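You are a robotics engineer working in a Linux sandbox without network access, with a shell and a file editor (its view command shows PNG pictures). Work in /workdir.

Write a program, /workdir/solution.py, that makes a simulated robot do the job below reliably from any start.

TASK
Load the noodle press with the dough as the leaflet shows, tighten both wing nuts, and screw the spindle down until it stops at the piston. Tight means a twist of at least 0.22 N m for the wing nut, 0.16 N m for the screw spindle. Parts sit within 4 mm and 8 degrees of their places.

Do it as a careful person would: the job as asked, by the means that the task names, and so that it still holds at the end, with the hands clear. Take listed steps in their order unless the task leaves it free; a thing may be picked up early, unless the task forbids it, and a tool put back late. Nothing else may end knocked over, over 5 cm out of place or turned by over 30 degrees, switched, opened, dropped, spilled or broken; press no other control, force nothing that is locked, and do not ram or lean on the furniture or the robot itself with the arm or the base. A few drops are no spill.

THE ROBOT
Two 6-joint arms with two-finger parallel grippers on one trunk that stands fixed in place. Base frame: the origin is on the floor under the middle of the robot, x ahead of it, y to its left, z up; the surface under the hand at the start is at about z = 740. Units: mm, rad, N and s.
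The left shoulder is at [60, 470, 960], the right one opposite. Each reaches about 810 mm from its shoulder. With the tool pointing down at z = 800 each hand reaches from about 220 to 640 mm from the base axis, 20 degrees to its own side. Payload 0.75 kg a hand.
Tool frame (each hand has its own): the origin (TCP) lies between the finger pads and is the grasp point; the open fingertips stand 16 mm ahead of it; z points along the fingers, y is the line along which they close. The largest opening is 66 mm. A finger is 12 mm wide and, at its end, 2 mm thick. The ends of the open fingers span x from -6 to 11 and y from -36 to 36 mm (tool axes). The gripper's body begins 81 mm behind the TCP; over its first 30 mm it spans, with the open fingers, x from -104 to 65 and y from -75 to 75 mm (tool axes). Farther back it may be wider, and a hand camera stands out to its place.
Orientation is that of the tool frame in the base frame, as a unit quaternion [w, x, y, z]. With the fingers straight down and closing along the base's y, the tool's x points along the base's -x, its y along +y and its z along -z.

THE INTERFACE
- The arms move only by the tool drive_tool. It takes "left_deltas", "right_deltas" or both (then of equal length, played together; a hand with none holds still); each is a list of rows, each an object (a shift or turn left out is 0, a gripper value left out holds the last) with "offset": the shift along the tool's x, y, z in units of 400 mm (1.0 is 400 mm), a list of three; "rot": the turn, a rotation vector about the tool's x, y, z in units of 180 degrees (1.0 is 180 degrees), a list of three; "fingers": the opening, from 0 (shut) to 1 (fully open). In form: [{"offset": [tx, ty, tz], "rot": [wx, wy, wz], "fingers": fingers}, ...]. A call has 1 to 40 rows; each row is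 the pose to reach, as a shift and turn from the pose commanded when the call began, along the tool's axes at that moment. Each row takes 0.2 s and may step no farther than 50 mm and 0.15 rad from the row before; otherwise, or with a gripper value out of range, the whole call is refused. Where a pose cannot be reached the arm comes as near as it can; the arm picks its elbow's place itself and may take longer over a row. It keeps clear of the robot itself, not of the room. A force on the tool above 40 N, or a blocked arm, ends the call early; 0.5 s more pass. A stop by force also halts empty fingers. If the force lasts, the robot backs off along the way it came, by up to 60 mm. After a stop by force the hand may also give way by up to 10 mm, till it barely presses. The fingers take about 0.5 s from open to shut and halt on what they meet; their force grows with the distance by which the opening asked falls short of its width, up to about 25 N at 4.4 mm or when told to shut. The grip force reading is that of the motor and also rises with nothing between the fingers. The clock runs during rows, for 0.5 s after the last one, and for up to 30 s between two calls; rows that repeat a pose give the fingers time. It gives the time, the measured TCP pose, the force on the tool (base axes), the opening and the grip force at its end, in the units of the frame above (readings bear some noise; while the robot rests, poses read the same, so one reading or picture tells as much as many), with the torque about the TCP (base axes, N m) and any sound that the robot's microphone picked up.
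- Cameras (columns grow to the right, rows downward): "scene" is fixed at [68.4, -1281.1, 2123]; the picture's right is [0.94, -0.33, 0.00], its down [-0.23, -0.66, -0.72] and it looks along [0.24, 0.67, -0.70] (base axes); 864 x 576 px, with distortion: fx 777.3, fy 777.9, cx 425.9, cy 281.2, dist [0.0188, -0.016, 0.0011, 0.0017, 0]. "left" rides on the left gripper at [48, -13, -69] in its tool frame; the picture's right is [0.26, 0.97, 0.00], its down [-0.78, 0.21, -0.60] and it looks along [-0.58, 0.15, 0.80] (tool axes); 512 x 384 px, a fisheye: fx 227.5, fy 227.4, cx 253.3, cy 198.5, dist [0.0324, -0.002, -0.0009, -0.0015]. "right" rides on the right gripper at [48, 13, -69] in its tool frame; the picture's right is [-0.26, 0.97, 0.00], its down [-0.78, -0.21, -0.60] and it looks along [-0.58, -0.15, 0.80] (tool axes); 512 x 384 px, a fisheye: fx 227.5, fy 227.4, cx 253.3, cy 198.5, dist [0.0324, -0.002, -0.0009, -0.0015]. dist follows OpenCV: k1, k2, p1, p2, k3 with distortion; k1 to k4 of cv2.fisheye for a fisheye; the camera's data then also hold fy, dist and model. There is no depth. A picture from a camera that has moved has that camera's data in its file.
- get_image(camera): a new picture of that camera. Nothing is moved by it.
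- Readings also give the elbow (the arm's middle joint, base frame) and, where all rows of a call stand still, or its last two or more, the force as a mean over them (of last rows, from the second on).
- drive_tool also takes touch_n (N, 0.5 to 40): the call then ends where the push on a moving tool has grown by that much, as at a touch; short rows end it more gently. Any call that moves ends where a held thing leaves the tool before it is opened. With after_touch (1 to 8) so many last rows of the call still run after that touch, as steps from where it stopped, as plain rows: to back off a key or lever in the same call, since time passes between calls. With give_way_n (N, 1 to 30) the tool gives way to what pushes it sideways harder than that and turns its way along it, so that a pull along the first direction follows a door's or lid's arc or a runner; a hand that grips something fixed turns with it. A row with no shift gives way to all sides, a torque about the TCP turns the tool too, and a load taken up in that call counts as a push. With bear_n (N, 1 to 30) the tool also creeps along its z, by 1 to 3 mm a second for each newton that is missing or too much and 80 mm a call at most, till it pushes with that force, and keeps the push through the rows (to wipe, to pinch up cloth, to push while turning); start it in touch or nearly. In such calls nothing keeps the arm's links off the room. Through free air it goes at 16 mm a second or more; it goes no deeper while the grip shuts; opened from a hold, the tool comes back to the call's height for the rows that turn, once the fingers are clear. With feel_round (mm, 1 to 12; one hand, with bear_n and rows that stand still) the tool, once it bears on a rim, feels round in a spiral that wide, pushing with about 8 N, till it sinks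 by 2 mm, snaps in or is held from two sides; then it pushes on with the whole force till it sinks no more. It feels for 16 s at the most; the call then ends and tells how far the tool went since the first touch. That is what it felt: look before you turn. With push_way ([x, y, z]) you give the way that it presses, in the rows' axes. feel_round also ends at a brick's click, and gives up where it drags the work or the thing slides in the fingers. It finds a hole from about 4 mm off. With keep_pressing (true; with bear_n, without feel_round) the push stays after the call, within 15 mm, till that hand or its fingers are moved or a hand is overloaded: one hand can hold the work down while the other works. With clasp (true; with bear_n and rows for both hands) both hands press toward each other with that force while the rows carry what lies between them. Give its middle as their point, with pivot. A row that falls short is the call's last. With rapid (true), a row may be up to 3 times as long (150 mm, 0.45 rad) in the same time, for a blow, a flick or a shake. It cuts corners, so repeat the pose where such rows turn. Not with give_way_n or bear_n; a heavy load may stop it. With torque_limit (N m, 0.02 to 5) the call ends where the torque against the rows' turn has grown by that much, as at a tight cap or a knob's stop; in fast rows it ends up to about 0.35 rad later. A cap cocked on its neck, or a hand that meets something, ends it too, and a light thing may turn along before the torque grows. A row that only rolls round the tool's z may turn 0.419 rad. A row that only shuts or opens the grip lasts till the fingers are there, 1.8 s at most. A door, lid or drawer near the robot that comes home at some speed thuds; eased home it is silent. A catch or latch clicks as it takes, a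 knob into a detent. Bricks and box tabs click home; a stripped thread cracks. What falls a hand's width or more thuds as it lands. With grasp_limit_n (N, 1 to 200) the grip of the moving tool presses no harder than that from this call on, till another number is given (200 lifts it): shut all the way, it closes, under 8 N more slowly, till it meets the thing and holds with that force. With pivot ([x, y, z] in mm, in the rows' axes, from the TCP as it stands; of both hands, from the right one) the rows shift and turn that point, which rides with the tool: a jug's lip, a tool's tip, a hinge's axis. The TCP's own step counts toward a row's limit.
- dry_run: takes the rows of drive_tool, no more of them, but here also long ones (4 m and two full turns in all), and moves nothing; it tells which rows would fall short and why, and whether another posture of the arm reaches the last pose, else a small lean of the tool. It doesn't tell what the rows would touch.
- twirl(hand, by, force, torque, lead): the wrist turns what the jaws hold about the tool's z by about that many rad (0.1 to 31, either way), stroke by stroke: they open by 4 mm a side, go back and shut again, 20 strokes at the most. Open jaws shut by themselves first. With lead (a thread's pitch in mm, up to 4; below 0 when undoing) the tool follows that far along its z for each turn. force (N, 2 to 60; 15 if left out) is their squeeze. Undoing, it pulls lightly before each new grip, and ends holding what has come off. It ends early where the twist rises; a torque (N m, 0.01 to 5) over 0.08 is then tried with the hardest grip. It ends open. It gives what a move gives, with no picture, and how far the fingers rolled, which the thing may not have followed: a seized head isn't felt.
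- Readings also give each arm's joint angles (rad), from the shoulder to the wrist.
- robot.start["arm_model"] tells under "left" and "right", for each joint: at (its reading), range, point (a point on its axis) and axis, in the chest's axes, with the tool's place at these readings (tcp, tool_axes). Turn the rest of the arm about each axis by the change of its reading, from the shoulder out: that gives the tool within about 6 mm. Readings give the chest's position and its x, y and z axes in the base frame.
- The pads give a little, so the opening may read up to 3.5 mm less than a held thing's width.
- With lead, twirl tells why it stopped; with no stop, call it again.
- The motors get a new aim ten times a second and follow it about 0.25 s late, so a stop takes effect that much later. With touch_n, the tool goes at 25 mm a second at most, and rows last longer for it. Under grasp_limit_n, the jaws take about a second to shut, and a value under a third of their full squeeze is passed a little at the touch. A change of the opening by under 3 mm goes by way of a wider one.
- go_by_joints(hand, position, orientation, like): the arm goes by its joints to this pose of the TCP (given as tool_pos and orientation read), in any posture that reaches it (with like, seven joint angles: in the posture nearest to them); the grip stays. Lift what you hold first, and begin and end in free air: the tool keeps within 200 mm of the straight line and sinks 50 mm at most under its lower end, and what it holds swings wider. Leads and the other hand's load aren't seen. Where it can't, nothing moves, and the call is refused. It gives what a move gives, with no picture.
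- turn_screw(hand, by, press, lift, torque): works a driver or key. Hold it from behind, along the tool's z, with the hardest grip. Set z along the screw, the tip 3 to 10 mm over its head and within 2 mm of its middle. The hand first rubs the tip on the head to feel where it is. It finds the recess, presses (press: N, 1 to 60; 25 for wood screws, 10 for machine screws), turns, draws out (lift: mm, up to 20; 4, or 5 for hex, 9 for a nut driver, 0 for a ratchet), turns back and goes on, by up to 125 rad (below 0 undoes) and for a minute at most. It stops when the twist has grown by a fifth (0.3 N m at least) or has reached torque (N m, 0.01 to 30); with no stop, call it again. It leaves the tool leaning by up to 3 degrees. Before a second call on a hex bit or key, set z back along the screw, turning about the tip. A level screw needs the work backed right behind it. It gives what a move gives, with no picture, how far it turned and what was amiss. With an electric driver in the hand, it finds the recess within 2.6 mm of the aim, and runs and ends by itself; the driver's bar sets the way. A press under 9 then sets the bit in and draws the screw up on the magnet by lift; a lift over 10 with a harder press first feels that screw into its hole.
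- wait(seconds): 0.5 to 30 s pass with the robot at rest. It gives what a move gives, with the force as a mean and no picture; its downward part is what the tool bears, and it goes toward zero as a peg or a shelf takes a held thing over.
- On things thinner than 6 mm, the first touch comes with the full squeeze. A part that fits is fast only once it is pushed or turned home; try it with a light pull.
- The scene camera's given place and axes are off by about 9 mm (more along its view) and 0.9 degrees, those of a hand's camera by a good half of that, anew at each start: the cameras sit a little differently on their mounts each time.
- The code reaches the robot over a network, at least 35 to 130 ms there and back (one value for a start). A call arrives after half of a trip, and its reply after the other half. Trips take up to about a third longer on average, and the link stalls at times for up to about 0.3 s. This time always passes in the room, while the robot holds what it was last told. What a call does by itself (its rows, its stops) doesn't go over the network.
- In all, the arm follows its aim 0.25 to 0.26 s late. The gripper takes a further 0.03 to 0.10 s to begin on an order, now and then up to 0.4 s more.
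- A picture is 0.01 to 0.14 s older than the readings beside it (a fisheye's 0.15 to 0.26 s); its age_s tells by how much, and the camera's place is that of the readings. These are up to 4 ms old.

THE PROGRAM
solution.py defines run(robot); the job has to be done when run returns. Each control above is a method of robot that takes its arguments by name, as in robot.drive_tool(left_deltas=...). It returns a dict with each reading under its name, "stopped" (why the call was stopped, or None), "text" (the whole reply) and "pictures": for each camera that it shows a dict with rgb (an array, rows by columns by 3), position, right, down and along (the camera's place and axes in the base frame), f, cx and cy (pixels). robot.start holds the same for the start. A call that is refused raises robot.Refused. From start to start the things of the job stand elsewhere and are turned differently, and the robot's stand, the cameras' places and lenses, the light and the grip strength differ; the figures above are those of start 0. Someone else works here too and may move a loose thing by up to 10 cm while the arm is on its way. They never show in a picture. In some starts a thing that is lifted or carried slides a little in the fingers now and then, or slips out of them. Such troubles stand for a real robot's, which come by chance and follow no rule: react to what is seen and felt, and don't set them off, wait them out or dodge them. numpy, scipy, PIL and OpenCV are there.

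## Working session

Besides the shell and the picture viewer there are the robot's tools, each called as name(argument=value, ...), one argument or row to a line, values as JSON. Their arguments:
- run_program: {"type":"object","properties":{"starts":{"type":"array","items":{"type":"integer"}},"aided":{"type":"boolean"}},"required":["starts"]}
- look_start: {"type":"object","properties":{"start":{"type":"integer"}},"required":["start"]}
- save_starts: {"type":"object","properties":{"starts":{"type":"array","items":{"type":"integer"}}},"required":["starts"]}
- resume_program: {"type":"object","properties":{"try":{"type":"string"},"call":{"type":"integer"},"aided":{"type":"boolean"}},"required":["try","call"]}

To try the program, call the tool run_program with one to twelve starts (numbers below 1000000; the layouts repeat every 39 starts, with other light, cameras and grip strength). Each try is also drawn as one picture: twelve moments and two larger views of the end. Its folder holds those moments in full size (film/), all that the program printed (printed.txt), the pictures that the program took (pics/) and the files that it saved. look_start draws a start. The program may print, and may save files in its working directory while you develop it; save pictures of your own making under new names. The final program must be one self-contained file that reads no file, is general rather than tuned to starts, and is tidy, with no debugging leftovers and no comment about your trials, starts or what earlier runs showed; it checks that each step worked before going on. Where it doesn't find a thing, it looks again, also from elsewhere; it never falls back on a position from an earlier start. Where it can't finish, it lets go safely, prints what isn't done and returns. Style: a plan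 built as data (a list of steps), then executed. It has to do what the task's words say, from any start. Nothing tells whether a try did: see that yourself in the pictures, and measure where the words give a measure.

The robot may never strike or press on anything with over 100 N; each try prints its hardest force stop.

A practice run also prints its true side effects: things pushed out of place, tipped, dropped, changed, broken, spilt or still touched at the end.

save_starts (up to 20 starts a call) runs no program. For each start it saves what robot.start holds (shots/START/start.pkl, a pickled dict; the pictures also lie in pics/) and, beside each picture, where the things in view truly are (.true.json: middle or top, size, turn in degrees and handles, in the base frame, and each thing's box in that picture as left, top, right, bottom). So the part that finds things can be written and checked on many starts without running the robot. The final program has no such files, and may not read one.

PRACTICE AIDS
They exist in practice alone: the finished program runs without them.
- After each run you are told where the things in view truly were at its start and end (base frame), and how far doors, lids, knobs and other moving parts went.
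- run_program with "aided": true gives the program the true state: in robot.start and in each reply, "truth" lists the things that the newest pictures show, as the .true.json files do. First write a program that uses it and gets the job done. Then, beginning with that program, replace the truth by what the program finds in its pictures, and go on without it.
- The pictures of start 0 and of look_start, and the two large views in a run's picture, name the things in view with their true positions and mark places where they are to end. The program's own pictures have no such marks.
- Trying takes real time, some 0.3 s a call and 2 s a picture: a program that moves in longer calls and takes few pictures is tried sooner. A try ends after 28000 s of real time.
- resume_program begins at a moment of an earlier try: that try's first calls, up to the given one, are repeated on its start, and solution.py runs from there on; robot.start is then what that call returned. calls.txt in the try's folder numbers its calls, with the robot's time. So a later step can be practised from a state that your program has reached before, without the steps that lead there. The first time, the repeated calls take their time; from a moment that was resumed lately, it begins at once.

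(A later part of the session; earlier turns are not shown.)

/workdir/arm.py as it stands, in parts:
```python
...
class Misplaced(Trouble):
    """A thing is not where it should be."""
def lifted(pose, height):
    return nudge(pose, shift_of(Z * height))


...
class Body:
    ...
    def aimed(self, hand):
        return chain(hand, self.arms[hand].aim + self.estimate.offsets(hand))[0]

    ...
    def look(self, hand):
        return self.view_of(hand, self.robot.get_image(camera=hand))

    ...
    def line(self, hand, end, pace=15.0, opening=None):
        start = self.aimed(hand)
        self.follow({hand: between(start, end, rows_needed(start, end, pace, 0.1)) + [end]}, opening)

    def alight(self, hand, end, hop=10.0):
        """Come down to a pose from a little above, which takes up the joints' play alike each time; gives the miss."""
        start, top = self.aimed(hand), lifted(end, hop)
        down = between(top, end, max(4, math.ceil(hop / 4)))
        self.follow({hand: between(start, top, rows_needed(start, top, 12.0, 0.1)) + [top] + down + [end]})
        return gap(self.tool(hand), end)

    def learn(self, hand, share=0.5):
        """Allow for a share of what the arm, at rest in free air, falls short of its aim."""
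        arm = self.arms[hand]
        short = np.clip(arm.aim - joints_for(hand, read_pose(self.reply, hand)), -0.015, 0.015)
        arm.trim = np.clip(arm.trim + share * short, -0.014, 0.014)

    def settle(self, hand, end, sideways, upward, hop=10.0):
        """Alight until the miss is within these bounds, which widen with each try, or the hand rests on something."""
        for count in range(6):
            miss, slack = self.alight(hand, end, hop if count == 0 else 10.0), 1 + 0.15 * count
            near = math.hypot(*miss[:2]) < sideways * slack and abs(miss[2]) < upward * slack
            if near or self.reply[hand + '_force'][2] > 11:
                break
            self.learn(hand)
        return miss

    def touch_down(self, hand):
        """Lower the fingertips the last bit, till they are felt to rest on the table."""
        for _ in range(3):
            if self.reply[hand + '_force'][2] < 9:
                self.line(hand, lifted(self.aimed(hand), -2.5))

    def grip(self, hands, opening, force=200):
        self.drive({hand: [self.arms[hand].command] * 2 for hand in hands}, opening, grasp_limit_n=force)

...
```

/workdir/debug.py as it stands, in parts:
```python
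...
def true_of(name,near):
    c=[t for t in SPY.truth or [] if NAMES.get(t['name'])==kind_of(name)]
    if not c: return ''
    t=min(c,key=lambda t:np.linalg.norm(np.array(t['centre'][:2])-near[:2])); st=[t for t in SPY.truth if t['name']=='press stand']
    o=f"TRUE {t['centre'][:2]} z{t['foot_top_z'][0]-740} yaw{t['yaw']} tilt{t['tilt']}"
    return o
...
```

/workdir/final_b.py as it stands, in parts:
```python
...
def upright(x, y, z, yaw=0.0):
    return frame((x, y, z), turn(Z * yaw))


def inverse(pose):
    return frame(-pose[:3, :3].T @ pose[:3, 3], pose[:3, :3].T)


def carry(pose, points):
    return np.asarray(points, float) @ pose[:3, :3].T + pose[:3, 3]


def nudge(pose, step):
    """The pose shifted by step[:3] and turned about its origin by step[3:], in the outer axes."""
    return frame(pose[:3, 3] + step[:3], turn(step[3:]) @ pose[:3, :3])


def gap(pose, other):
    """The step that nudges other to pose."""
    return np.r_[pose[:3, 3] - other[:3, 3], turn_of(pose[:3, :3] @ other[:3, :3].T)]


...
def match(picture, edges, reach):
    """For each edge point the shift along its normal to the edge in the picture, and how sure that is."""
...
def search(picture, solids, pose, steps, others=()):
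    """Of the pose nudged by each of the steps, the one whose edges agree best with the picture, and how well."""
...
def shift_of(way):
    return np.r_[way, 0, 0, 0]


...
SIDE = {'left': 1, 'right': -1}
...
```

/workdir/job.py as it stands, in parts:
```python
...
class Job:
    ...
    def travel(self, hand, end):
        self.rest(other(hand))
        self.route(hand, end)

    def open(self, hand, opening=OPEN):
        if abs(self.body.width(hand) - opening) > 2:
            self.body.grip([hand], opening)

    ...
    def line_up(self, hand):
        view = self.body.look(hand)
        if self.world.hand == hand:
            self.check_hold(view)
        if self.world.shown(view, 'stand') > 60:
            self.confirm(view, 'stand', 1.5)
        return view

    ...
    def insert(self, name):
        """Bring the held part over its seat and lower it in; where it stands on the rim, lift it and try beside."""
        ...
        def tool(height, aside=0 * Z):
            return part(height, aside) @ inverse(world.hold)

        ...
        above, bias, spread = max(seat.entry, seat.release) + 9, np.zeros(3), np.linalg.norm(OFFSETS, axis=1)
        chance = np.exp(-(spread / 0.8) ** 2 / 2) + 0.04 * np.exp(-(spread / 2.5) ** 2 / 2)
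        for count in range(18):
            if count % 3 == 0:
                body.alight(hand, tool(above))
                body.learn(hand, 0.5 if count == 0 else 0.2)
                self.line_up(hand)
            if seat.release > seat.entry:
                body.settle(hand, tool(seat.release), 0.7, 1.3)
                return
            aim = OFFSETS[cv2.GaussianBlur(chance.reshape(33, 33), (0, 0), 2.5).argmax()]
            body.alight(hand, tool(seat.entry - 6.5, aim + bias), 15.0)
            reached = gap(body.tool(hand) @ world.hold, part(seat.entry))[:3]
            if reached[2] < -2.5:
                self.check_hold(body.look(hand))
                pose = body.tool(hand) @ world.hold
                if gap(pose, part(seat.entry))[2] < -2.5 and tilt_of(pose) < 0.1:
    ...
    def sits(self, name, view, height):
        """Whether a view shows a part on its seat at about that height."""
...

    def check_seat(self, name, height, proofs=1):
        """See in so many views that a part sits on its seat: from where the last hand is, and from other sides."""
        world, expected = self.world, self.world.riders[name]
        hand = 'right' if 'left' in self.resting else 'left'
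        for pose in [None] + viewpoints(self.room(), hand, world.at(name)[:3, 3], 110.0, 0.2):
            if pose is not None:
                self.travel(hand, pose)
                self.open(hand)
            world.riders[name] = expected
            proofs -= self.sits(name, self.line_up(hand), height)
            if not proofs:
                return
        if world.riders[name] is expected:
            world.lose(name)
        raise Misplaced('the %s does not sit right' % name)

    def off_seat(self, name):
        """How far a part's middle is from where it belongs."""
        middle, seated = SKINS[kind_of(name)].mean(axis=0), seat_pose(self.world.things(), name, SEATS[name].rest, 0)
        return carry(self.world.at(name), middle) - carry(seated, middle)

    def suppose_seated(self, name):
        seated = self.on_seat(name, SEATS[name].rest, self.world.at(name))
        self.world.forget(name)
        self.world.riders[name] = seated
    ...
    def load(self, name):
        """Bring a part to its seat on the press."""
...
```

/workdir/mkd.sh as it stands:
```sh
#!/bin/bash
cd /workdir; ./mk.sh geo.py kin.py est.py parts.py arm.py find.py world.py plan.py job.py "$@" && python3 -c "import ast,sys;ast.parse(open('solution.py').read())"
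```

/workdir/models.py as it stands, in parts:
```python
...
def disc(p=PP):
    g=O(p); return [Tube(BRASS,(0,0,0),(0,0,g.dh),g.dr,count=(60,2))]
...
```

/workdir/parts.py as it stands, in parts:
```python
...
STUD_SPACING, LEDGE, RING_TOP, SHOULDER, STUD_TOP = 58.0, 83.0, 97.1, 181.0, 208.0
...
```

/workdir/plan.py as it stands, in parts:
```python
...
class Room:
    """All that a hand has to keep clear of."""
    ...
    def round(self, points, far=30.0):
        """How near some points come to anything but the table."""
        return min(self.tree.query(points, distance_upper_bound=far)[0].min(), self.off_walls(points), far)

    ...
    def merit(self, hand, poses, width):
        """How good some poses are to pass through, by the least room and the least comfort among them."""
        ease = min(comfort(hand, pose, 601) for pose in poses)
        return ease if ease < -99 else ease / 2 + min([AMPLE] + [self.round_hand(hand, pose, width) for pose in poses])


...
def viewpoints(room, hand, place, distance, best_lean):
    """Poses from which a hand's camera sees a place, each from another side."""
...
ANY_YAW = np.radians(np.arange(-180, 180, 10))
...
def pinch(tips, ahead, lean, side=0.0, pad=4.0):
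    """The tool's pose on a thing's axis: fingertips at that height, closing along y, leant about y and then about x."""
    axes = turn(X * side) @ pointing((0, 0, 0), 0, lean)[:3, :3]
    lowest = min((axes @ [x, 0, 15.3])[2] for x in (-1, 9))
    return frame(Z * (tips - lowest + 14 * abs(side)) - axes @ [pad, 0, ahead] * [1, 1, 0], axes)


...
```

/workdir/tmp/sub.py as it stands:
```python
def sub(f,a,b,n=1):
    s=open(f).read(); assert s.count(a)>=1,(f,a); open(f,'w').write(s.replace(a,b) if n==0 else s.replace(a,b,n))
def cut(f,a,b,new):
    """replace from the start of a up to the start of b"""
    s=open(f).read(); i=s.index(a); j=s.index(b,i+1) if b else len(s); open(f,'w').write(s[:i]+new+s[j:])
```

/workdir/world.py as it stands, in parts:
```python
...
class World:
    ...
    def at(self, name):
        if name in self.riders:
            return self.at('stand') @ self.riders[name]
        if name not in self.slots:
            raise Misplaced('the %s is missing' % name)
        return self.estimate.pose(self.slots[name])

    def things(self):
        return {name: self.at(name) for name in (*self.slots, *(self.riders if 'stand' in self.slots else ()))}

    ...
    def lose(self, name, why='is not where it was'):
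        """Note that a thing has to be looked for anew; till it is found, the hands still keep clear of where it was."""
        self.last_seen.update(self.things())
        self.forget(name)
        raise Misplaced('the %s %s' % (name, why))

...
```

```bash
cd /workdir; cut -c1-170 runs/062_start433/trace.txt | head -60; sed -n 40,48p runs/062_start433/calls.txt; sed -n 40,48p runs/061_start433/calls.txt
```

```text
#33 t106 STEP 2 lay the disc in the ring
#35 t111 STOPPED stopped in row 19 (left hand): the held thing left the tool; the commanded pose is now the measured one
#35 t111 TEXT heard: thud, thud
#35 t111 RECOVER stopped in row 19 (left hand): the held thing left the tool; the commanded pose is now the measured one
#36 t113 TEXT heard: thud
#45 t131   sight disc p17 0.94 [340.1 222.3] 0.3 d [0.  0.1] TRUE [343.0, 218.0] z0.0 yaw-154.0 tilt180
#45 t131   sight disc p17 0.94 [340.1 222.3] 0.3 d [-0. -0.] TRUE [343.0, 218.0] z0.0 yaw-154.0 tilt180
#45 t131   sight disc p17 0.00 [340.1 222.3] 0.3 d [0. 0.] TRUE [343.0, 218.0] z0.0 yaw-154.0 tilt180
#45 t131  find disc True
#45 t131  plan disc left merit 2.4 lean -42 side 0 yaw -180
#49 t154   sight disc p18 0.96 [343.2 219. ] -59.7 d [ 3.1 -3.3] TRUE [343.0, 218.0] z0.0 yaw-154.0 tilt180
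#50 t157   alight hop30 [ 0.3  0.6  3.   0.1 -0.3  0. ] F [-5.4, 6.6, 8.5]
#51 t159   alight hop10 [0.8 0.1 2.9 0.6 0.  0. ] F [-6.7, 7.3, 10.0]
#52 t161   alight hop10 [ 0.4 -0.9  2.9  0.1 -0.1  0.1] F [-6.0, 6.1, 11.3]
#53 t161   sight disc p19 0.96 [343.4 218.8] -59.7 d [ 0.2 -0.2] TRUE [343.0, 218.0] z0.0 yaw-154.0 tilt180
#54 t163   alight hop10 [ 0.1 -0.7  2.8 -0.1  0.1  0.1] F [-4.7, 6.1, 11.3]
#55 t164   grip [(51.6, 31.5)] F [[-3.6, 3.9, 11.8]]
#57 t166   held disc p20 0.91  d [0.3 0.  0.2 0.  0.  0. ]  tilt 1.0 TRUE [343.0, 218.0] z29.0 yaw-154.0 tilt180
#58 t169 STOPPED stopped in row 10 (left hand): the held thing left the tool; the commanded pose is now the measured one
#58 t169 RECOVER stopped in row 10 (left hand): the held thing left the tool; the commanded pose is now the measured one
#68 t188   sight disc p23 0.71 [318.1 218.5] 0.0 d [-0.1 -0.1] TRUE [318.0, 218.0] z0.0 yaw46.0 tilt180
#68 t188   sight disc p23 0.97 [318.1 218.7] 0.0 d [-0.   0.2] TRUE [318.0, 218.0] z0.0 yaw46.0 tilt180
#68 t188   sight disc p23 0.95 [318.2 218.5] 0.0 d [ 0.1 -0.1] TRUE [318.0, 218.0] z0.0 yaw46.0 tilt180
#68 t188  find disc True
#68 t188  plan disc left merit 2.4 lean -42 side 0 yaw -180
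#70 t194   sight disc p24 0.97 [318.6 219.5] -90.0 d [0.4 0.9] TRUE [318.0, 218.0] z0.0 yaw46.0 tilt180
#71 t197   alight hop30 [ 0.2  0.6  2.7  0.1  0.  -0. ] F [-5.9, 5.4, 9.1]
#72 t199   alight hop10 [-0.3  1.2  2.7  0.3 -0.   0. ] F [-4.7, 6.2, 9.6]
#73 t201   alight hop10 [ 0.6 -0.2  2.8 -0.1  0.1 -0.1] F [-5.7, 6.5, 11.5]
#74 t201   sight disc p25 0.97 [318.8 219.8] -90.0 d [0.1 0.4] TRUE [318.0, 218.0] z0.0 yaw46.0 tilt180
#75 t203   alight hop10 [-0.5  1.   2.8  0.5  0.   0.3] F [-5.0, 3.7, 12.5]
#76 t204   grip [(51.7, 31.9)] F [[-4.0, 3.3, 11.4]]
#78 t206   held disc p26 0.96  d [ 0.3  0.4  0.1 -0.   0.   0. ]  tilt 1.0 TRUE [320.0, 215.0] z29.0 yaw46.0 tilt179
#80 t211   held disc p27 0.95  d [ 0.3  0.3 -0.3 -0.   0.1 -0. ]  tilt 0.3 TRUE [422.0, -31.0] z122.0 yaw-43.0 tilt179
#80 t211   sight stand p27 0.64 [418.5 -30.4] -0.3 d [-0.5  1.2] 
#81 t213   alight hop10 [-0.1  0.9 -1.5 -0.2  0.1 -0. ] F [-0.5, 2.3, 1.4]
#82 t213   held disc p28 0.94  d [ 0.5  0.4  0.  -0.   0.1 -0. ]  tilt 0.1 TRUE [420.0, -30.0] z108.0 yaw-43.0 tilt179
#82 t213   sight stand p28 0.69 [418.5 -30.3] -0.3 d [-0.   0.1] 
#83 t215   alight hop10 [ 0.6  1.4 -1.   0.3  0.3 -0.1] F [-0.3, 1.9, 1.7]
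#84 t217   alight hop10 [ 1.6 -0.3  2.  -0.4 -0.2  0.1] F [-0.5, -1.5, 1.5]
#85 t219   alight hop10 [ 1.6  1.9 -0.8  0.3 -0.1  0.6] F [-0.4, 1.8, 1.2]
#86 t221   alight hop10 [ 1.6 -0.5  1.1 -0.4 -0.2  0.1] F [0.3, -2.3, 0.4]
#87 t223   alight hop10 [ 0.2  2.7 -3.   0.6  0.3  0. ] F [-1.6, 5.2, 0.6]
#88 t225   alight hop10 [ 1.5 -0.8  1.5 -0.7 -0.3  0.1] F [0.5, -0.9, 2.3]
#91 t228   sight stand p29 0.64 [418.5 -30.6] -0.3 d [ 0.1 -0.3] 
#91 t228   rider disc p29 0.97  d [ 0.8 -0.4  0.9 -0.  -0.   0. ] [ 0.8 -0.4 83.9] tilt 0.2 TRUE [421.0, -31.0] z83.0 yaw-44.0 tilt180
#91 t228 STEP 3 stand the barrel on the disc
#91 t228  plan barrel left merit 9.5 lean -14 side 0 yaw 100
#95 t241   sight barrel p30 0.81 [440.5 328.3] 135.0 d [-0.4  1.1] TRUE [441.0, 329.0] z0.0 yaw-95.0 tilt0
#96 t244   alight hop30 [ 1.  -0.6  0.4  0.1 -0.1 -0.3] F [0.8, -0.6, 2.2]
#97 t244   sight barrel p31 0.64 [440.6 328.2] 135.0 d [ 0.1 -0.1] TRUE [441.0, 329.0] z0.0 yaw-95.0 tilt0
#98 t245   grip [(53.5, 31.9)] F [[-0.9, -0.2, 5.5]]
#100 t247   held barrel p32 0.56 0.57 0.57  d [ 0.3  0.4 -0.6  0.1  0.   0. ]  tilt 0.8 TRUE [438.0, 330.0] z31.0 yaw-95.0 tilt1
#102 t252   held barrel p33 0.67 0.67 0.66  d [ 0.3  0.4 -0.3  0.1  0.1  0. ]  tilt 0.4 TRUE [422.0, -29.0] z116.0 yaw-130.0 tilt1
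#102 t252   sight stand p33 0.59 [418.4 -31.1] -0.3 d [-0.3 -0.4] 
#103 t254   alight hop10 [ 1.6  1.5 -3.5  0.6  0.4 -0.1] F [4.6, -6.1, -3.3]
#104 t254   held barrel p34 0.72 0.71 0.72  d [ 0.5  0.3 -0.4  0.2  0.3  0. ]  tilt 0.6 TRUE [422.0, -28.0] z102.0 yaw-130.0 tilt1
#104 t254   sight stand p34 0.58 [418.5 -31.1] -0.3 d [ 0.1 -0. ] 
#105 t257   alight hop15 [ 0.9 -0.  -3.4 -0.1  0.1  0.1] F [7.7, -8.8, 2.9]
#106 t257   held barrel p35 0.64 0.63 0.63  d [ 0.3  0.1 -0.5  0.3  0.1  0.1]  tilt 0.3 TRUE [421.0, -30.0] z87.0 yaw-130.0 tilt0
40 94.0 s drive_tool
41 94.0 s get_image
42 104.2 s drive_tool
43 106.0 s drive_tool
44 106.7 s go_by_joints
45 111.2 s drive_tool
46 112.8 s drive_tool
47 113.6 s go_by_joints
48 117.4 s drive_tool
40 94.0 s drive_tool
41 94.0 s get_image
42 104.2 s drive_tool
43 106.0 s drive_tool
44 106.8 s go_by_joints
45 113.8 s drive_tool
46 114.6 s go_by_joints
47 117.8 s drive_tool
48 117.8 s get_image
```

```bash
cd /workdir; sed -n 43,50p runs/061_start433/calls.txt
```

```text
43 106.0 s drive_tool
44 106.8 s go_by_joints
45 113.8 s drive_tool
46 114.6 s go_by_joints
47 117.8 s drive_tool
48 117.8 s get_image
49 121.4 s drive_tool
50 121.4 s get_image
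```

resume_program(
  try="060_start433",
  call=46,
  aided=true,
)

```text
start 433: the program ran to its end; ended at 349 s after 118 calls; force stops 0; side effects: press saucer was pushed out of place; picture: runs/063_start433/film.png
truly, at the start (base frame, mm): noodle disc middle [559.0, 244.0, 782.0], turned 63.0 degrees; press barrel middle [441.0, 329.0, 775.0], turned -95.0 degrees; rice dough roll middle [290.0, -57.0, 762.0], turned 172.0 degrees; piston middle [316.0, -261.0, 762.0], turned 74.0 degrees; bridge bar middle [461.0, -400.0, 750.0], turned 159.0 degrees; wing nut middle [515.0, -182.0, 752.0], turned -90.0 degrees; wing nut middle [362.0, -321.0, 752.0], turned 179.0 degrees; screw spindle middle [531.0, 190.0, 786.0], turned -27.0 degrees; press stand middle [444.0, -30.0, 844.0], turned -90.0 degrees; leaflet middle [673.0, -211.0, 873.0], turned -85.0 degrees; steel saucer middle [320.0, 290.0, 745.0], turned 90.0 degrees; parts block middle [545.0, 217.0, 760.0], turned -117.0 degrees
truly, at the end (base frame, mm): noodle disc middle [400.0, -32.0, 825.0], turned -172.0 degrees; press barrel middle [401.0, -31.0, 862.0], turned -128.0 degrees; rice dough roll middle [290.0, -57.0, 762.0], turned 172.0 degrees; piston middle [316.0, -261.0, 762.0], turned 74.0 degrees; bridge bar middle [461.0, -400.0, 750.0], turned 159.0 degrees; wing nut middle [515.0, -182.0, 752.0], turned -90.0 degrees; wing nut middle [362.0, -321.0, 752.0], turned 179.0 degrees; screw spindle middle [531.0, 190.0, 786.0], turned -27.0 degrees; press stand middle [425.0, -31.0, 844.0], turned -90.0 degrees; parts block middle [545.0, 217.0, 760.0], turned -117.0 degrees; leaflet middle [673.0, -211.0, 873.0], turned -85.0 degrees; steel saucer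 middle [335.0, 278.0, 745.0], turned 132.0 degrees
While trying to lay the disc in the ring: the disc is not where it was.
  #83
2@33 3@134 end@151 t349 cpu40 pics52
```

```bash
cd /workdir; cut -c1-170 runs/063_start433/trace.txt | head -50; python3 - <<'E'
import pickle,numpy as np
L=pickle.load(open('runs/063_start433/log.pkl','rb'))
last=None
for i,(n,kw,r) in enumerate(L):
    if n=='get_image' and r.get('truth'):
        s=[(t['name'][-6:],t['centre'],t['yaw'],t['tilt']) for t in r['truth'] if t['name'] in('steel saucer','noodle disc')]
        if s!=last: print(i+33,s)
        last=s
E
```

```text
#33 t109 STEP 2 lay the disc in the ring
#42 t130  find disc False
#45 t152 TEXT heard: thud
#69 t187   sight disc p29 0.93 [493.9 305.2] -0.0 d [ 0.2 -0.1] TRUE [493.0, 309.0] z0.0 yaw-112.0 tilt0
#69 t187   sight disc p29 0.91 [493.8 305.4] -0.0 d [-0.1  0.2] TRUE [493.0, 309.0] z0.0 yaw-112.0 tilt0
#69 t187   sight disc p29 0.95 [493.8 305.4] -0.0 d [ 0. -0.] TRUE [493.0, 309.0] z0.0 yaw-112.0 tilt0
#69 t187  find disc True
#69 t187  plan disc left merit 0.9 lean -28 side 0 yaw -180
#73 t203   sight disc p30 0.96 [494.4 307.9] 45.0 d [0.7 2.5] TRUE [493.0, 309.0] z0.0 yaw-112.0 tilt0
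#74 t206   alight hop30 [-0.  -0.5  2.5  0.   0.1 -0.2] F [-10.4, 1.0, 5.4]
#75 t208   alight hop10 [ 0.7  0.3  2.4 -0.2 -0.1 -0.1] F [-9.6, 2.2, 6.1]
#76 t210   alight hop10 [ 0.9  0.4  2.3 -0.3 -0.2 -0.1] F [-5.5, 2.6, 7.0]
#77 t210   sight disc p31 0.78 [494.5 308. ] 45.0 d [0.  0.2] TRUE [493.0, 309.0] z0.0 yaw-112.0 tilt0
#78 t212   alight hop10 [ 1.5  0.2  2.  -0.3 -0.4  0.1] F [-2.9, 0.6, 7.2]
#79 t214   alight hop10 [ 0.7  1.   2.1 -0.1  0.1  0.2] F [-5.2, 1.8, 8.6]
#80 t216   alight hop10 [ 1.   1.3  2.  -0.2 -0.1  0.2] F [-10.9, 3.3, 9.8]
#81 t218   alight hop10 [ 0.4  2.5  2.   0.1 -0.2  0.3] F [-8.8, 2.4, 11.3]
#82 t220   grip [(0.0, 24.7)] F [[-6.3, 0.6, 8.8]]
#83 t221 RECOVER the disc is not where it was
#91 t237   sight disc p34 0.96 [491.5 295.7] -0.0 d [0.2 0. ] TRUE [490.0, 298.0] z0.0 yaw-121.0 tilt0
#91 t237   sight disc p34 0.97 [491.3 295.6] -0.0 d [-0.2 -0.1] TRUE [490.0, 298.0] z0.0 yaw-121.0 tilt0
#91 t237   sight disc p34 0.97 [491.3 295.7] -0.0 d [0.  0.1] TRUE [490.0, 298.0] z0.0 yaw-121.0 tilt0
#91 t237  find disc True
#91 t237  plan disc left merit -3.2 lean -21 side 0 yaw -180
#96 t255   sight stand p35 0.75 [419.8 -30.4] 0.3 d [0.9 1.2] 
#99 t261   sight stand p36 0.67 [418.1 -30.9] 0.4 d [-1.7 -0.5] 
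#101 t264   grip [(13.6, 31.8), (13.2, 32.2)] F [[-3.9, 3.5, 3.3], [0.2, -2.1, 3.3]]
#106 t270   sight stand p37 0.74 [400.4 -30.2] 0.7 d [2.4 1.9] 
#107 t270   sight stand p38 0.71 [398.6 -32. ] 0.8 d [-1.8 -1.7] 
#107 t270  plan disc left merit 2.8 lean 7 side 0 yaw -70
#111 t281   sight disc p39 0.97 [491.5 296.6] -30.0 d [0. 1.] TRUE [490.0, 298.0] z0.0 yaw-121.0 tilt0
#112 t284   alight hop30 [ 0.5  1.8  4.1 -0.1 -0.1  0.3] F [-3.8, 2.0, 10.3]
#113 t286   alight hop10 [-0.5  1.2  4.   0.1  0.   0. ] F [-8.0, 4.5, 14.4]
#115 t288   alight hop10 [-0.6  1.6  4.   0.2  0.1  0.3] F [-9.4, 5.2, 15.4]
#116 t290   grip [(51.6, 32.0)] F [[-3.9, 1.8, 12.1]]
#118 t291   held disc p41 0.81  d [-0.2  0.2 -0.4 -0.  -0.1 -0. ]  tilt 0.8 TRUE [489.0, 295.0] z29.0 yaw-122.0 tilt1
#120 t298   held disc p42 0.75 0.77 0.77  d [ 0.6  0.5 -1.1  0.1 -0.2 -0. ]  tilt 0.1 TRUE [398.0, -31.0] z122.0 yaw-170.0 tilt2
#120 t298   sight stand p42 0.69 [399.2 -31.4] 0.2 d [0.7 0.6] 
#121 t300   alight hop10 [-0.6 -1.   4.1 -0.2 -0.  -0.1] F [1.4, -1.1, 1.8]
#122 t300   held disc p43 0.76 0.77 0.77  d [ 0.5  0.4 -1.   0.1 -0.2 -0. ]  tilt 0.1 TRUE [399.0, -31.0] z114.0 yaw-171.0 tilt1
#122 t300   sight stand p43 0.67 [399.3 -31.3] 0.2 d [0.1 0.1] 
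#123 t303   alight hop10 [-0.9  0.5 -4.9  0.3  0.2 -0.3] F [6.3, -9.9, 6.6]
#124 t305   alight hop10 [-1.9  2.8 -4.9  0.6  0.3 -0.1] F [-6.5, 10.8, -0.8]
#125 t307   alight hop10 [ 0.2  0.3 -4.2  0.1 -0.1  0.1] F [3.2, -5.6, 1.2]
#126 t309   alight hop10 [-0.7  1.9 -4.7  0.6  0.7 -0.1] F [-5.3, 7.1, -0.9]
#127 t311   alight hop10 [-0.1  0.4 -5.  -0.1  0.4  0.1] F [8.3, -11.3, 3.6]
#128 t313   alight hop10 [ 1.1  2.9 -4.6  0.7  0.   0.1] F [0.0, 0.0, -1.4]
#131 t316   sight stand p44 0.63 [399.1 -31.7] 0.3 d [-0.3 -0.3] 
#131 t316   rider disc p44 0.51 0.56 0.85 MOVED d [ 0.1  3.   7.8 14.6 -0.1 -0. ] [ 0.1  3.  90.8] tilt 14.7 TRUE [400.0, -28.0] z82.0 yaw-173.0 tilt15
#134 t320   sight stand p45 0.79 [398.7 -32. ] 0.2 d [-0.4 -0.3] 
38 [('e disc', [332.0, 381.0, 1034.0], -12.0, 49), ('saucer', [320.0, 290.0, 745.0], 90.0, 0)]
40 [('e disc', [332.0, 382.0, 1034.0], -12.0, 49), ('saucer', [320.0, 290.0, 745.0], 90.0, 0)]
46 [('e disc', [484.0, 302.0, 762.0], 141.0, 52), ('saucer', [335.0, 278.0, 747.0], 133.0, 4)]
48 [('e disc', [493.0, 309.0, 742.0], -112.0, 0), ('saucer', [335.0, 278.0, 745.0], 132.0, 0)]
87 [('e disc', [490.0, 298.0, 742.0], -121.0, 0), ('saucer', [335.0, 278.0, 745.0], 132.0, 0)]
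118 [('e disc', [489.0, 295.0, 771.0], -122.0, 1), ('saucer', [335.0, 278.0, 745.0], 132.0, 0)]
120 [('e disc', [398.0, -31.0, 865.0], -170.0, 2), ('saucer', [335.0, 278.0, 745.0], 132.0, 0)]
122 [('e disc', [399.0, -31.0, 857.0], -171.0, 1), ('saucer', [335.0, 278.0, 745.0], 132.0, 0)]
131 [('e disc', [400.0, -28.0, 832.0], -173.0, 15), ('saucer', [335.0, 278.0, 745.0], 132.0, 0)]
147 [('e disc', [400.0, -32.0, 825.0], -173.0, 0), ('saucer', [335.0, 278.0, 745.0], 132.0, 0)]
151 [('e disc', [400.0, -32.0, 825.0], -172.0, 0), ('saucer', [335.0, 278.0, 745.0], 132.0, 0)]
```

```bash
cd /workdir && sed -n 49,75p runs/063_start433/trace.txt | cut -c1-170; python3 - <<'E'
import glob,re,collections,numpy as np
rows=[]
for f in sorted(glob.glob('runs/0[3-6]*_start*/trace.txt')):
    L=open(f).read().split('\n'); al=[]; plan=''
    for l in L:
        if 'plan disc' in l: plan=l.split('plan disc')[1]
        if 'held disc' in l: al=[]; held=True
        m=re.search(r'alight hop\d+ \[(.*?)\] F \[(.*?)\]',l)
        if m: al.append((np.array(m[1].split(),float),np.array(m[2].split(','),float)))
        if 'RECOVER' in l or 'STEP' in l: al=[]
        m=re.search(r'rider disc.*tilt(\d+)$',l)
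        if m and al:
            t=int(m[1]); rows.append((round(np.hypot(*al[-1][0][:2]),1),al[-1][0][2],len(al),min(t,180-t),f.split('/')[1],plan)); al=[]
print(len(rows),collections.Counter(r[2] for r in rows))
for r in sorted(rows)[::-1][:22]: print(*r)
print('tilted',[r for r in rows if r[3]>5])
E
```

```text
#131 t316   rider disc p44 0.51 0.56 0.85 MOVED d [ 0.1  3.   7.8 14.6 -0.1 -0. ] [ 0.1  3.  90.8] tilt 14.7 TRUE [400.0, -28.0] z82.0 yaw-173.0 tilt15
#134 t320   sight stand p45 0.79 [398.7 -32. ] 0.2 d [-0.4 -0.3] 
#134 t320   rider disc p45 0.65 0.8 MOVED d [ 0.8  1.5 -0.2  0.8 -0.7 -0. ] [ 0.8  1.5 82.8] tilt 1.3 TRUE [400.0, -28.0] z82.0 yaw-173.0 tilt15
#134 t320 STEP 3 stand the barrel on the disc
#134 t320  plan barrel left merit 9.9 lean -14 side 0 yaw 100
#136 t328   sight barrel p46 0.81 [440.2 328.5] 135.0 d [-0.7  1.3] TRUE [440.0, 329.0] z0.0 yaw-95.0 tilt0
#137 t330   alight hop30 [-0.3 -0.   0.5 -0.  -0.1 -0.3] F [1.6, -0.2, 1.8]
#138 t330   sight barrel p47 0.68 [439.9 328.6] 135.0 d [-0.2  0.1] TRUE [440.0, 329.0] z0.0 yaw-95.0 tilt0
#139 t332   grip [(53.3, 32.0)] F [[-2.2, -0.2, 5.2]]
#141 t333   held barrel p48 0.63 0.62 0.66  d [ 0.   0.6 -0.4 -0.  -0.  -0. ]  tilt 0.9 TRUE [437.0, 331.0] z30.0 yaw-95.0 tilt1
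#143 t339   held barrel p49 0.7 0.69 0.69  d [ 0.5  0.4 -0.2  0.   0.3  0. ]  tilt 0.4 TRUE [400.0, -31.0] z116.0 yaw-128.0 tilt0
#143 t339   sight stand p49 0.63 [398.1 -32.7] -0.4 d [-0.6 -0.8] 
#144 t341   alight hop10 [ 0.9  1.7 -3.6  0.3  0.3  0. ] F [1.0, -1.3, 0.2]
#145 t341   held barrel p50 0.59 0.48 0.48  d [ 0.3  0.7 -0.3 -0.2  0.1 -0.1]  tilt 0.8 TRUE [400.0, -31.0] z102.0 yaw-129.0 tilt1
#145 t341   sight stand p50 0.60 [398.7 -31.5] 0.2 d [0.7 1.3] 
#146 t344   alight hop15 [ 0.1  1.2 -1.2  0.1 -0.1  0.2] F [0.7, -1.7, 1.0]
#147 t344   held barrel p51 0.6 0.59 0.61  d [ 0.1  0.4 -0.4 -0.  -0.  -0. ]  tilt 0.6 TRUE [401.0, -30.0] z89.0 yaw-128.0 tilt0
#151 t349   sight stand p52 0.68 [398.6 -31.4] 0.2 d [-0.1  0. ] 
#151 t349   rider barrel p52 0.82  d [ 0.6 -0.   0.4 -0.1  0.1  0. ] [ 0.6 -0.  87.4] tilt 0.1 TRUE [401.0, -31.0] z87.0 yaw-128.0 tilt0
140 Counter({1: 33, 3: 29, 4: 27, 6: 20, 2: 16, 5: 15})
3.1 -4.6 6 15 063_start433  left merit 2.8 lean 7 side 0 yaw -70
2.7 -4.6 6 0 058_start428  left merit 1.3 lean -42 side 0 yaw -180
2.1 -0.3 6 0 057_start417  left merit 1.3 lean -42 side 0 yaw -180
1.7 1.6 6 0 041_start62  left merit 7.0 lean 0 side 0 yaw -70
1.7 1.5 6 0 062_start433  left merit 2.4 lean -42 side 0 yaw -180
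1.6 -0.7 6 0 056_start418  left merit 2.4 lean -42 side 0 yaw -180
1.5 3.6 6 42 035_start66  left merit -0.5 lean 63 side 0 yaw -10
1.5 0.9 6 0 044_start37  left merit 6.8 lean 0 side 0 yaw -70
1.3 2.4 1 21 061_start433 
1.2 1.3 6 0 039_start88  left merit 3.5 lean -49 side 0 yaw -180
1.2 0.5 1 21 061_start433 
1.2 0.5 1 21 061_start433 
1.1 1.1 5 0 041_start53  left merit 3.5 lean -49 side 0 yaw -180
1.1 0.5 5 0 054_start404  left merit 3.5 lean -49 side 0 yaw -180
1.0 1.9 6 0 043_start1  left merit 3.5 lean -49 side 0 yaw -180
1.0 0.5 6 0 035_start68  left merit 3.2 lean -49 side 0 yaw -180
1.0 -0.5 4 0 060_start438  left merit 3.5 lean -49 side 0 yaw -180
0.9 1.3 4 0 038_start81  left merit 3.5 lean -49 side 0 yaw -180
0.9 1.2 5 0 044_start1  left merit 3.5 lean -49 side 0 yaw -180
0.9 1.1 4 0 043_start30  left merit 6.7 lean 0 side 0 yaw -70
0.9 1.0 3 0 060_start431  left merit 3.5 lean -49 side 0 yaw -180
0.9 0.7 6 0 059_start413  left merit 7.0 lean 0 side 0 yaw -70
tilted [(np.float64(0.7), np.float64(-0.0), 1, 37, '034_start66', ' left merit -0.5 lean 63 side 0 yaw -10'), (np.float64(1.5), np.float64(3.6), 6, 42, '035_start66', ' left merit -0.5 lean 63 side 0 yaw -10'), (np.float64(0.5), np.float64(-0.8), 4, 19, '036_start55', ' left merit 0.3 lean 63 side 0 yaw -10'), (np.float64(0.8), np.float64(2.1), 5, 39, '036_start66', ' left merit -0.4 lean 63 side 0 yaw -10'), (np.float64(0.7), np.float64(-0.3), 2, 21, '061_start433', ''), (np.float64(0.6), np.float64(0.9), 3, 21, '061_start433', ''), (np.float64(1.2), np.float64(0.5), 1, 21, '061_start433', ''), (np.float64(1.3), np.float64(2.4), 1, 21, '061_start433', ''), (np.float64(0.6), np.float64(0.5), 1, 21, '061_start433', ''), (np.float64(1.2), np.float64(0.5), 1, 21, '061_start433', ''), (np.float64(0.5), np.float64(-0.5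), 1, 21, '061_start433', ''), (np.float64(0.9), np.float64(-0.0), 1, 20, '061_start433', ''), (np.float64(0.8), np.float64(-0.4), 1, 21, '061_start433', ''), (np.float64(3.1), np.float64(-4.6), 6, 15, '063_start433', ' left merit 2.8 lean 7 side 0 yaw -70')]
```

```bash
cd /workdir && python3 - <<'E'
import glob,re,collections,numpy as np
C=collections.Counter()
for f in sorted(glob.glob('runs/0[4-6]*_start*/trace.txt')):
    for part in re.split(r'STEP|RECOVER',open(f).read()):
        if not re.match(r' \d+ (lay|stand|put|set)',part): continue
        R=[l for l in part.split('\n') if ' rider ' in l]
        if R:
            name=R[0].split('rider ')[1].split()[0]; C[name,len(R)]+=1
            if len(R)>1: print(f.split('/')[1],*[r.split('rider ')[1][:150] for r in R],sep='\n    ')
print(sorted(C.items()))
E
```

```text
041_start13
    dough p34 0.46 0.67 0.69 MOVED d [-0.2 -0.8  4.2 -0.9  2.5  0. ] [ 0.6 -0.6 91.2] tilt 2.7 TRUE [521.0, 71.0] z87.0 yaw-156.0 tilt0
    dough p35 0.76 0.74 0.73  d [ 0.5 -0.1  1.3  0.   0.2 -0. ] [ 1.4  0.2 88.3] tilt 0.3 TRUE [521.0, 71.0] z87.0 yaw-156.0 tilt0
041_start54
    piston p45 0.47 0.67 0.66 MOVED d [ 3.  -1.5 -2.   0.8 -5.6 -0. ] [  3.2  -1.8 130. ] tilt 5.9 TRUE [470.0, -31.0] z132.0 yaw24.0 tilt0
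    piston p46 0.66 0.66 0.74  d [ 0.3 -0.3  0.3  0.1  0.2 -0. ] [  0.6  -0.6 132.3] tilt 0.3 TRUE [470.0, -31.0] z132.0 yaw24.0 tilt0
041_start68
    piston p41 0.56 0.56 0.66 MOVED d [-2.9 -2.9  0.4 -2.   4.9  0. ] [ -2.8  -2.9 132.4] tilt 5.3 TRUE [570.0, 18.0] z132.0 yaw-78.0 tilt0
    piston p42 0.75 0.76 0.61  d [ 0.5 -0.4  0.6  0.2  0.3  0. ] [  0.6  -0.4 132.6] tilt 0.3 TRUE [570.0, 18.0] z132.0 yaw-78.0 tilt0
054_start403
    dough p34 0.56 0.39 0.72 MOVED d [ 1.7 -0.3 15.5  0.8  0.2  0. ] [  2.6  -0.3 102.5] tilt 0.6 TRUE [520.0, 71.0] z87.0 yaw-155.0 tilt0
    dough p35 0.73 0.76 0.79  d [ 0.3  0.5  0.  -0.2  0.1 -0. ] [ 1.2  0.4 87. ] tilt 0.4 TRUE [520.0, 71.0] z87.0 yaw-155.0 tilt0
061_start433
    disc p19 0.12 0.06 0.85 MOVED d [ -0.6  -3.8   7.5 -19.7   5.2   0. ] [-0.6 -3.8 90.5] tilt 20.1 TRUE [419.0, -33.0] z77.0 yaw-141.0 tilt159
    disc p20 0.41 0.42 0.8 MOVED d [ -1.   -3.9   7.4 -19.3   5.1   0. ] [-1.  -3.9 90.4] tilt 19.8 TRUE [419.0, -33.0] z77.0 yaw-141.0 tilt159
    disc p21 0.47 0.43 0.96 MOVED d [ -1.   -3.9   7.5 -17.7   4.4  -0. ] [-1.  -3.9 90.5] tilt 18.0 TRUE [419.0, -33.0] z77.0 yaw-141.0 tilt159
    disc p22 0.61 0.64 0.0  d [-0.  -0.8 -0.1  0.  -0.  -0. ] [-0.  -0.8 82.9] tilt 0.2 TRUE [419.0, -33.0] z77.0 yaw-141.0 tilt159
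[(('bar', 1), 23), (('barrel', 1), 36), (('disc', 1), 46), (('disc', 4), 1), (('dough', 1), 18), (('dough', 2), 2), (('nut', 1), 29), (('piston', 1), 20), (('piston', 2), 2), (('spindle', 1), 20)]
```

```bash
cd /workdir && python3 - <<'E'
import sys; sys.path.insert(0,'tmp')
from sub import *
cut('job.py','    def check_seat','    def off_seat','''    def check_seat(self, name, height, proofs=1):
        """See in so many views that a part sits on its seat: from where the last hand is, and from other sides.

        A disc that lies aslant looks level from some sides, so each view that shows it amiss calls for one more.
        """
        world, expected, amiss = self.world, self.world.riders[name], None
        hand = 'right' if 'left' in self.resting else 'left'
        for pose in [None] + viewpoints(self.room(), hand, world.at(name)[:3, 3], 110.0, 0.2):
            if pose is not None:
                self.travel(hand, pose)
                self.open(hand)
            world.riders[name] = expected
            if self.sits(name, self.line_up(hand), height):
                proofs -= 1
            elif world.riders[name] is not expected:
                amiss, proofs = world.riders[name], proofs + (name == 'disc')
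            if not proofs:
                return
        if amiss is None:
            world.lose(name)
        world.riders[name] = amiss
        raise Misplaced('the %s does not sit right' % name)

''')
cut('arm.py','    def settle','    def touch_down','''    def settle(self, hand, end, sideways, upward, hop=10.0, downward=None):
        """Alight until the miss is within these bounds, which widen with each try, or the hand rests on something."""
        for count in range(10):
            miss = self.alight(hand, end, hop if count == 0 else 10.0) / (1 + 0.15 * count)
            near = math.hypot(*miss[:2]) < sideways and -(downward or upward) < miss[2] < upward
            if near or self.reply[hand + '_force'][2] > 11:
                return
            self.learn(hand, 0.5 if count < 3 else 0.3)

''')
sub('job.py','body.settle(hand, tool(seat.release), 0.7, 1.3)','body.settle(hand, tool(seat.release), 0.7, 1.3, downward=4.0)')
E
grep -n "settle(" job.py; cat > poke.py <<'E'


# ---------------------------------------------------------------- practice only
import random
_let=Job.let_go; BOTCHED=[]
def let_(s):
    if s.world.held=='disc' and not BOTCHED:
        BOTCHED.append(1); h=s.world.hand; rnd=random.Random(int(s.body.reply['left_tool_pos'][0]*100)); a=rnd.uniform(0,6.28); d=rnd.uniform(3.5,7); z=rnd.uniform(2,20)
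        s.body.alight(h,nudge(s.body.aimed(h),shift_of(np.array([d*math.cos(a),d*math.sin(a),z])))); print(f'botch d{d:.1f} z{z:.0f}')
    return _let(s)
Job.let_go=let_
def press_flat_(self, high):
    world, body = self.world, self.body
    cfg=json.load(open('/workdir/cfg.json')); print('high',high,true_of('disc',np.zeros(3)))
    for r,steps in cfg['pokes']:
        room=Room(world.things(),'disc'); place=carry(world.at('stand'), Z * (LEDGE + 4)) + r * high
        options = [(hand, upright(*place, yaw) @ pinch(0, 15.3, lean), lean) for hand in SIDE for yaw in ANY_YAW for lean in np.linspace(-0.75, 0.75, 7)]
        merits = [min(room.merit(hand, [lifted(pose, 14), lifted(pose, 50)], 0),3) - 8 * abs(lean) for hand, pose, lean in options]
        hand,poke,lean=options[np.argmax(merits)]
        poke = inverse(world.at('stand')) @ poke
        self.travel(hand, lifted(world.at('stand') @ poke, 50))
        self.line_up(hand)
        body.grip([hand], 0, 15)
        body.settle(hand, lifted(world.at('stand') @ poke, 20), 1.0, 2.5)
        print('poke',r,hand,lean)
        for dz,dr in steps:
            body.line(hand, nudge(world.at('stand') @ poke, shift_of(dz*Z+dr*high)), 4.0)
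            g=gap(body.tool(hand),world.at('stand')@poke)[:3]; body.look(hand); t=true_of('disc',place)
            print('  ',dz,dr,f'at r{r+g[:2]@high[:2]:.1f} z{87+g[2]:.1f}',body.reply[hand+'_force'],t)
            if t.endswith(('tilt0','tilt180')): break
        body.line(hand, lifted(world.at('stand') @ poke, 50), 6.0); body.look(hand); t=true_of('disc',place); print('   up',t)
        if t.endswith(('tilt0','tilt180')): break
    raise KeyboardInterrupt
Job.press_flat=press_flat_
E
echo '{"last":2,"pokes":[[20,[[-3,0],[-15,0],[-30,0]]],[14,[[-3,0],[-8,-10],[-8,-20],[-8,-30]]],[-8,[[-12,0],[-12,-10],[-12,-20]]]]}' > cfg.json; ./mkd.sh debug.py poke.py
```

```text
198:        body.settle(hand, target(), 2.5, 2.0, RISE - 5)
202:            body.settle(hand, target(), 1.8, 1.5)
258:        self.body.settle(hand, lifted(pose, -1) @ inverse(world.hold), 6.0, 2.5, RISE - 5)
297:                body.settle(hand, tool(seat.release), 0.7, 1.3, downward=4.0)
374:        body.settle(hand, lifted(world.at('stand') @ poke, 18), 1.5, 2.5)
527:            body.settle('right', grasp, 1.2, 0.7 * thread.leeway, max(miss[2] - 4, 10))
```

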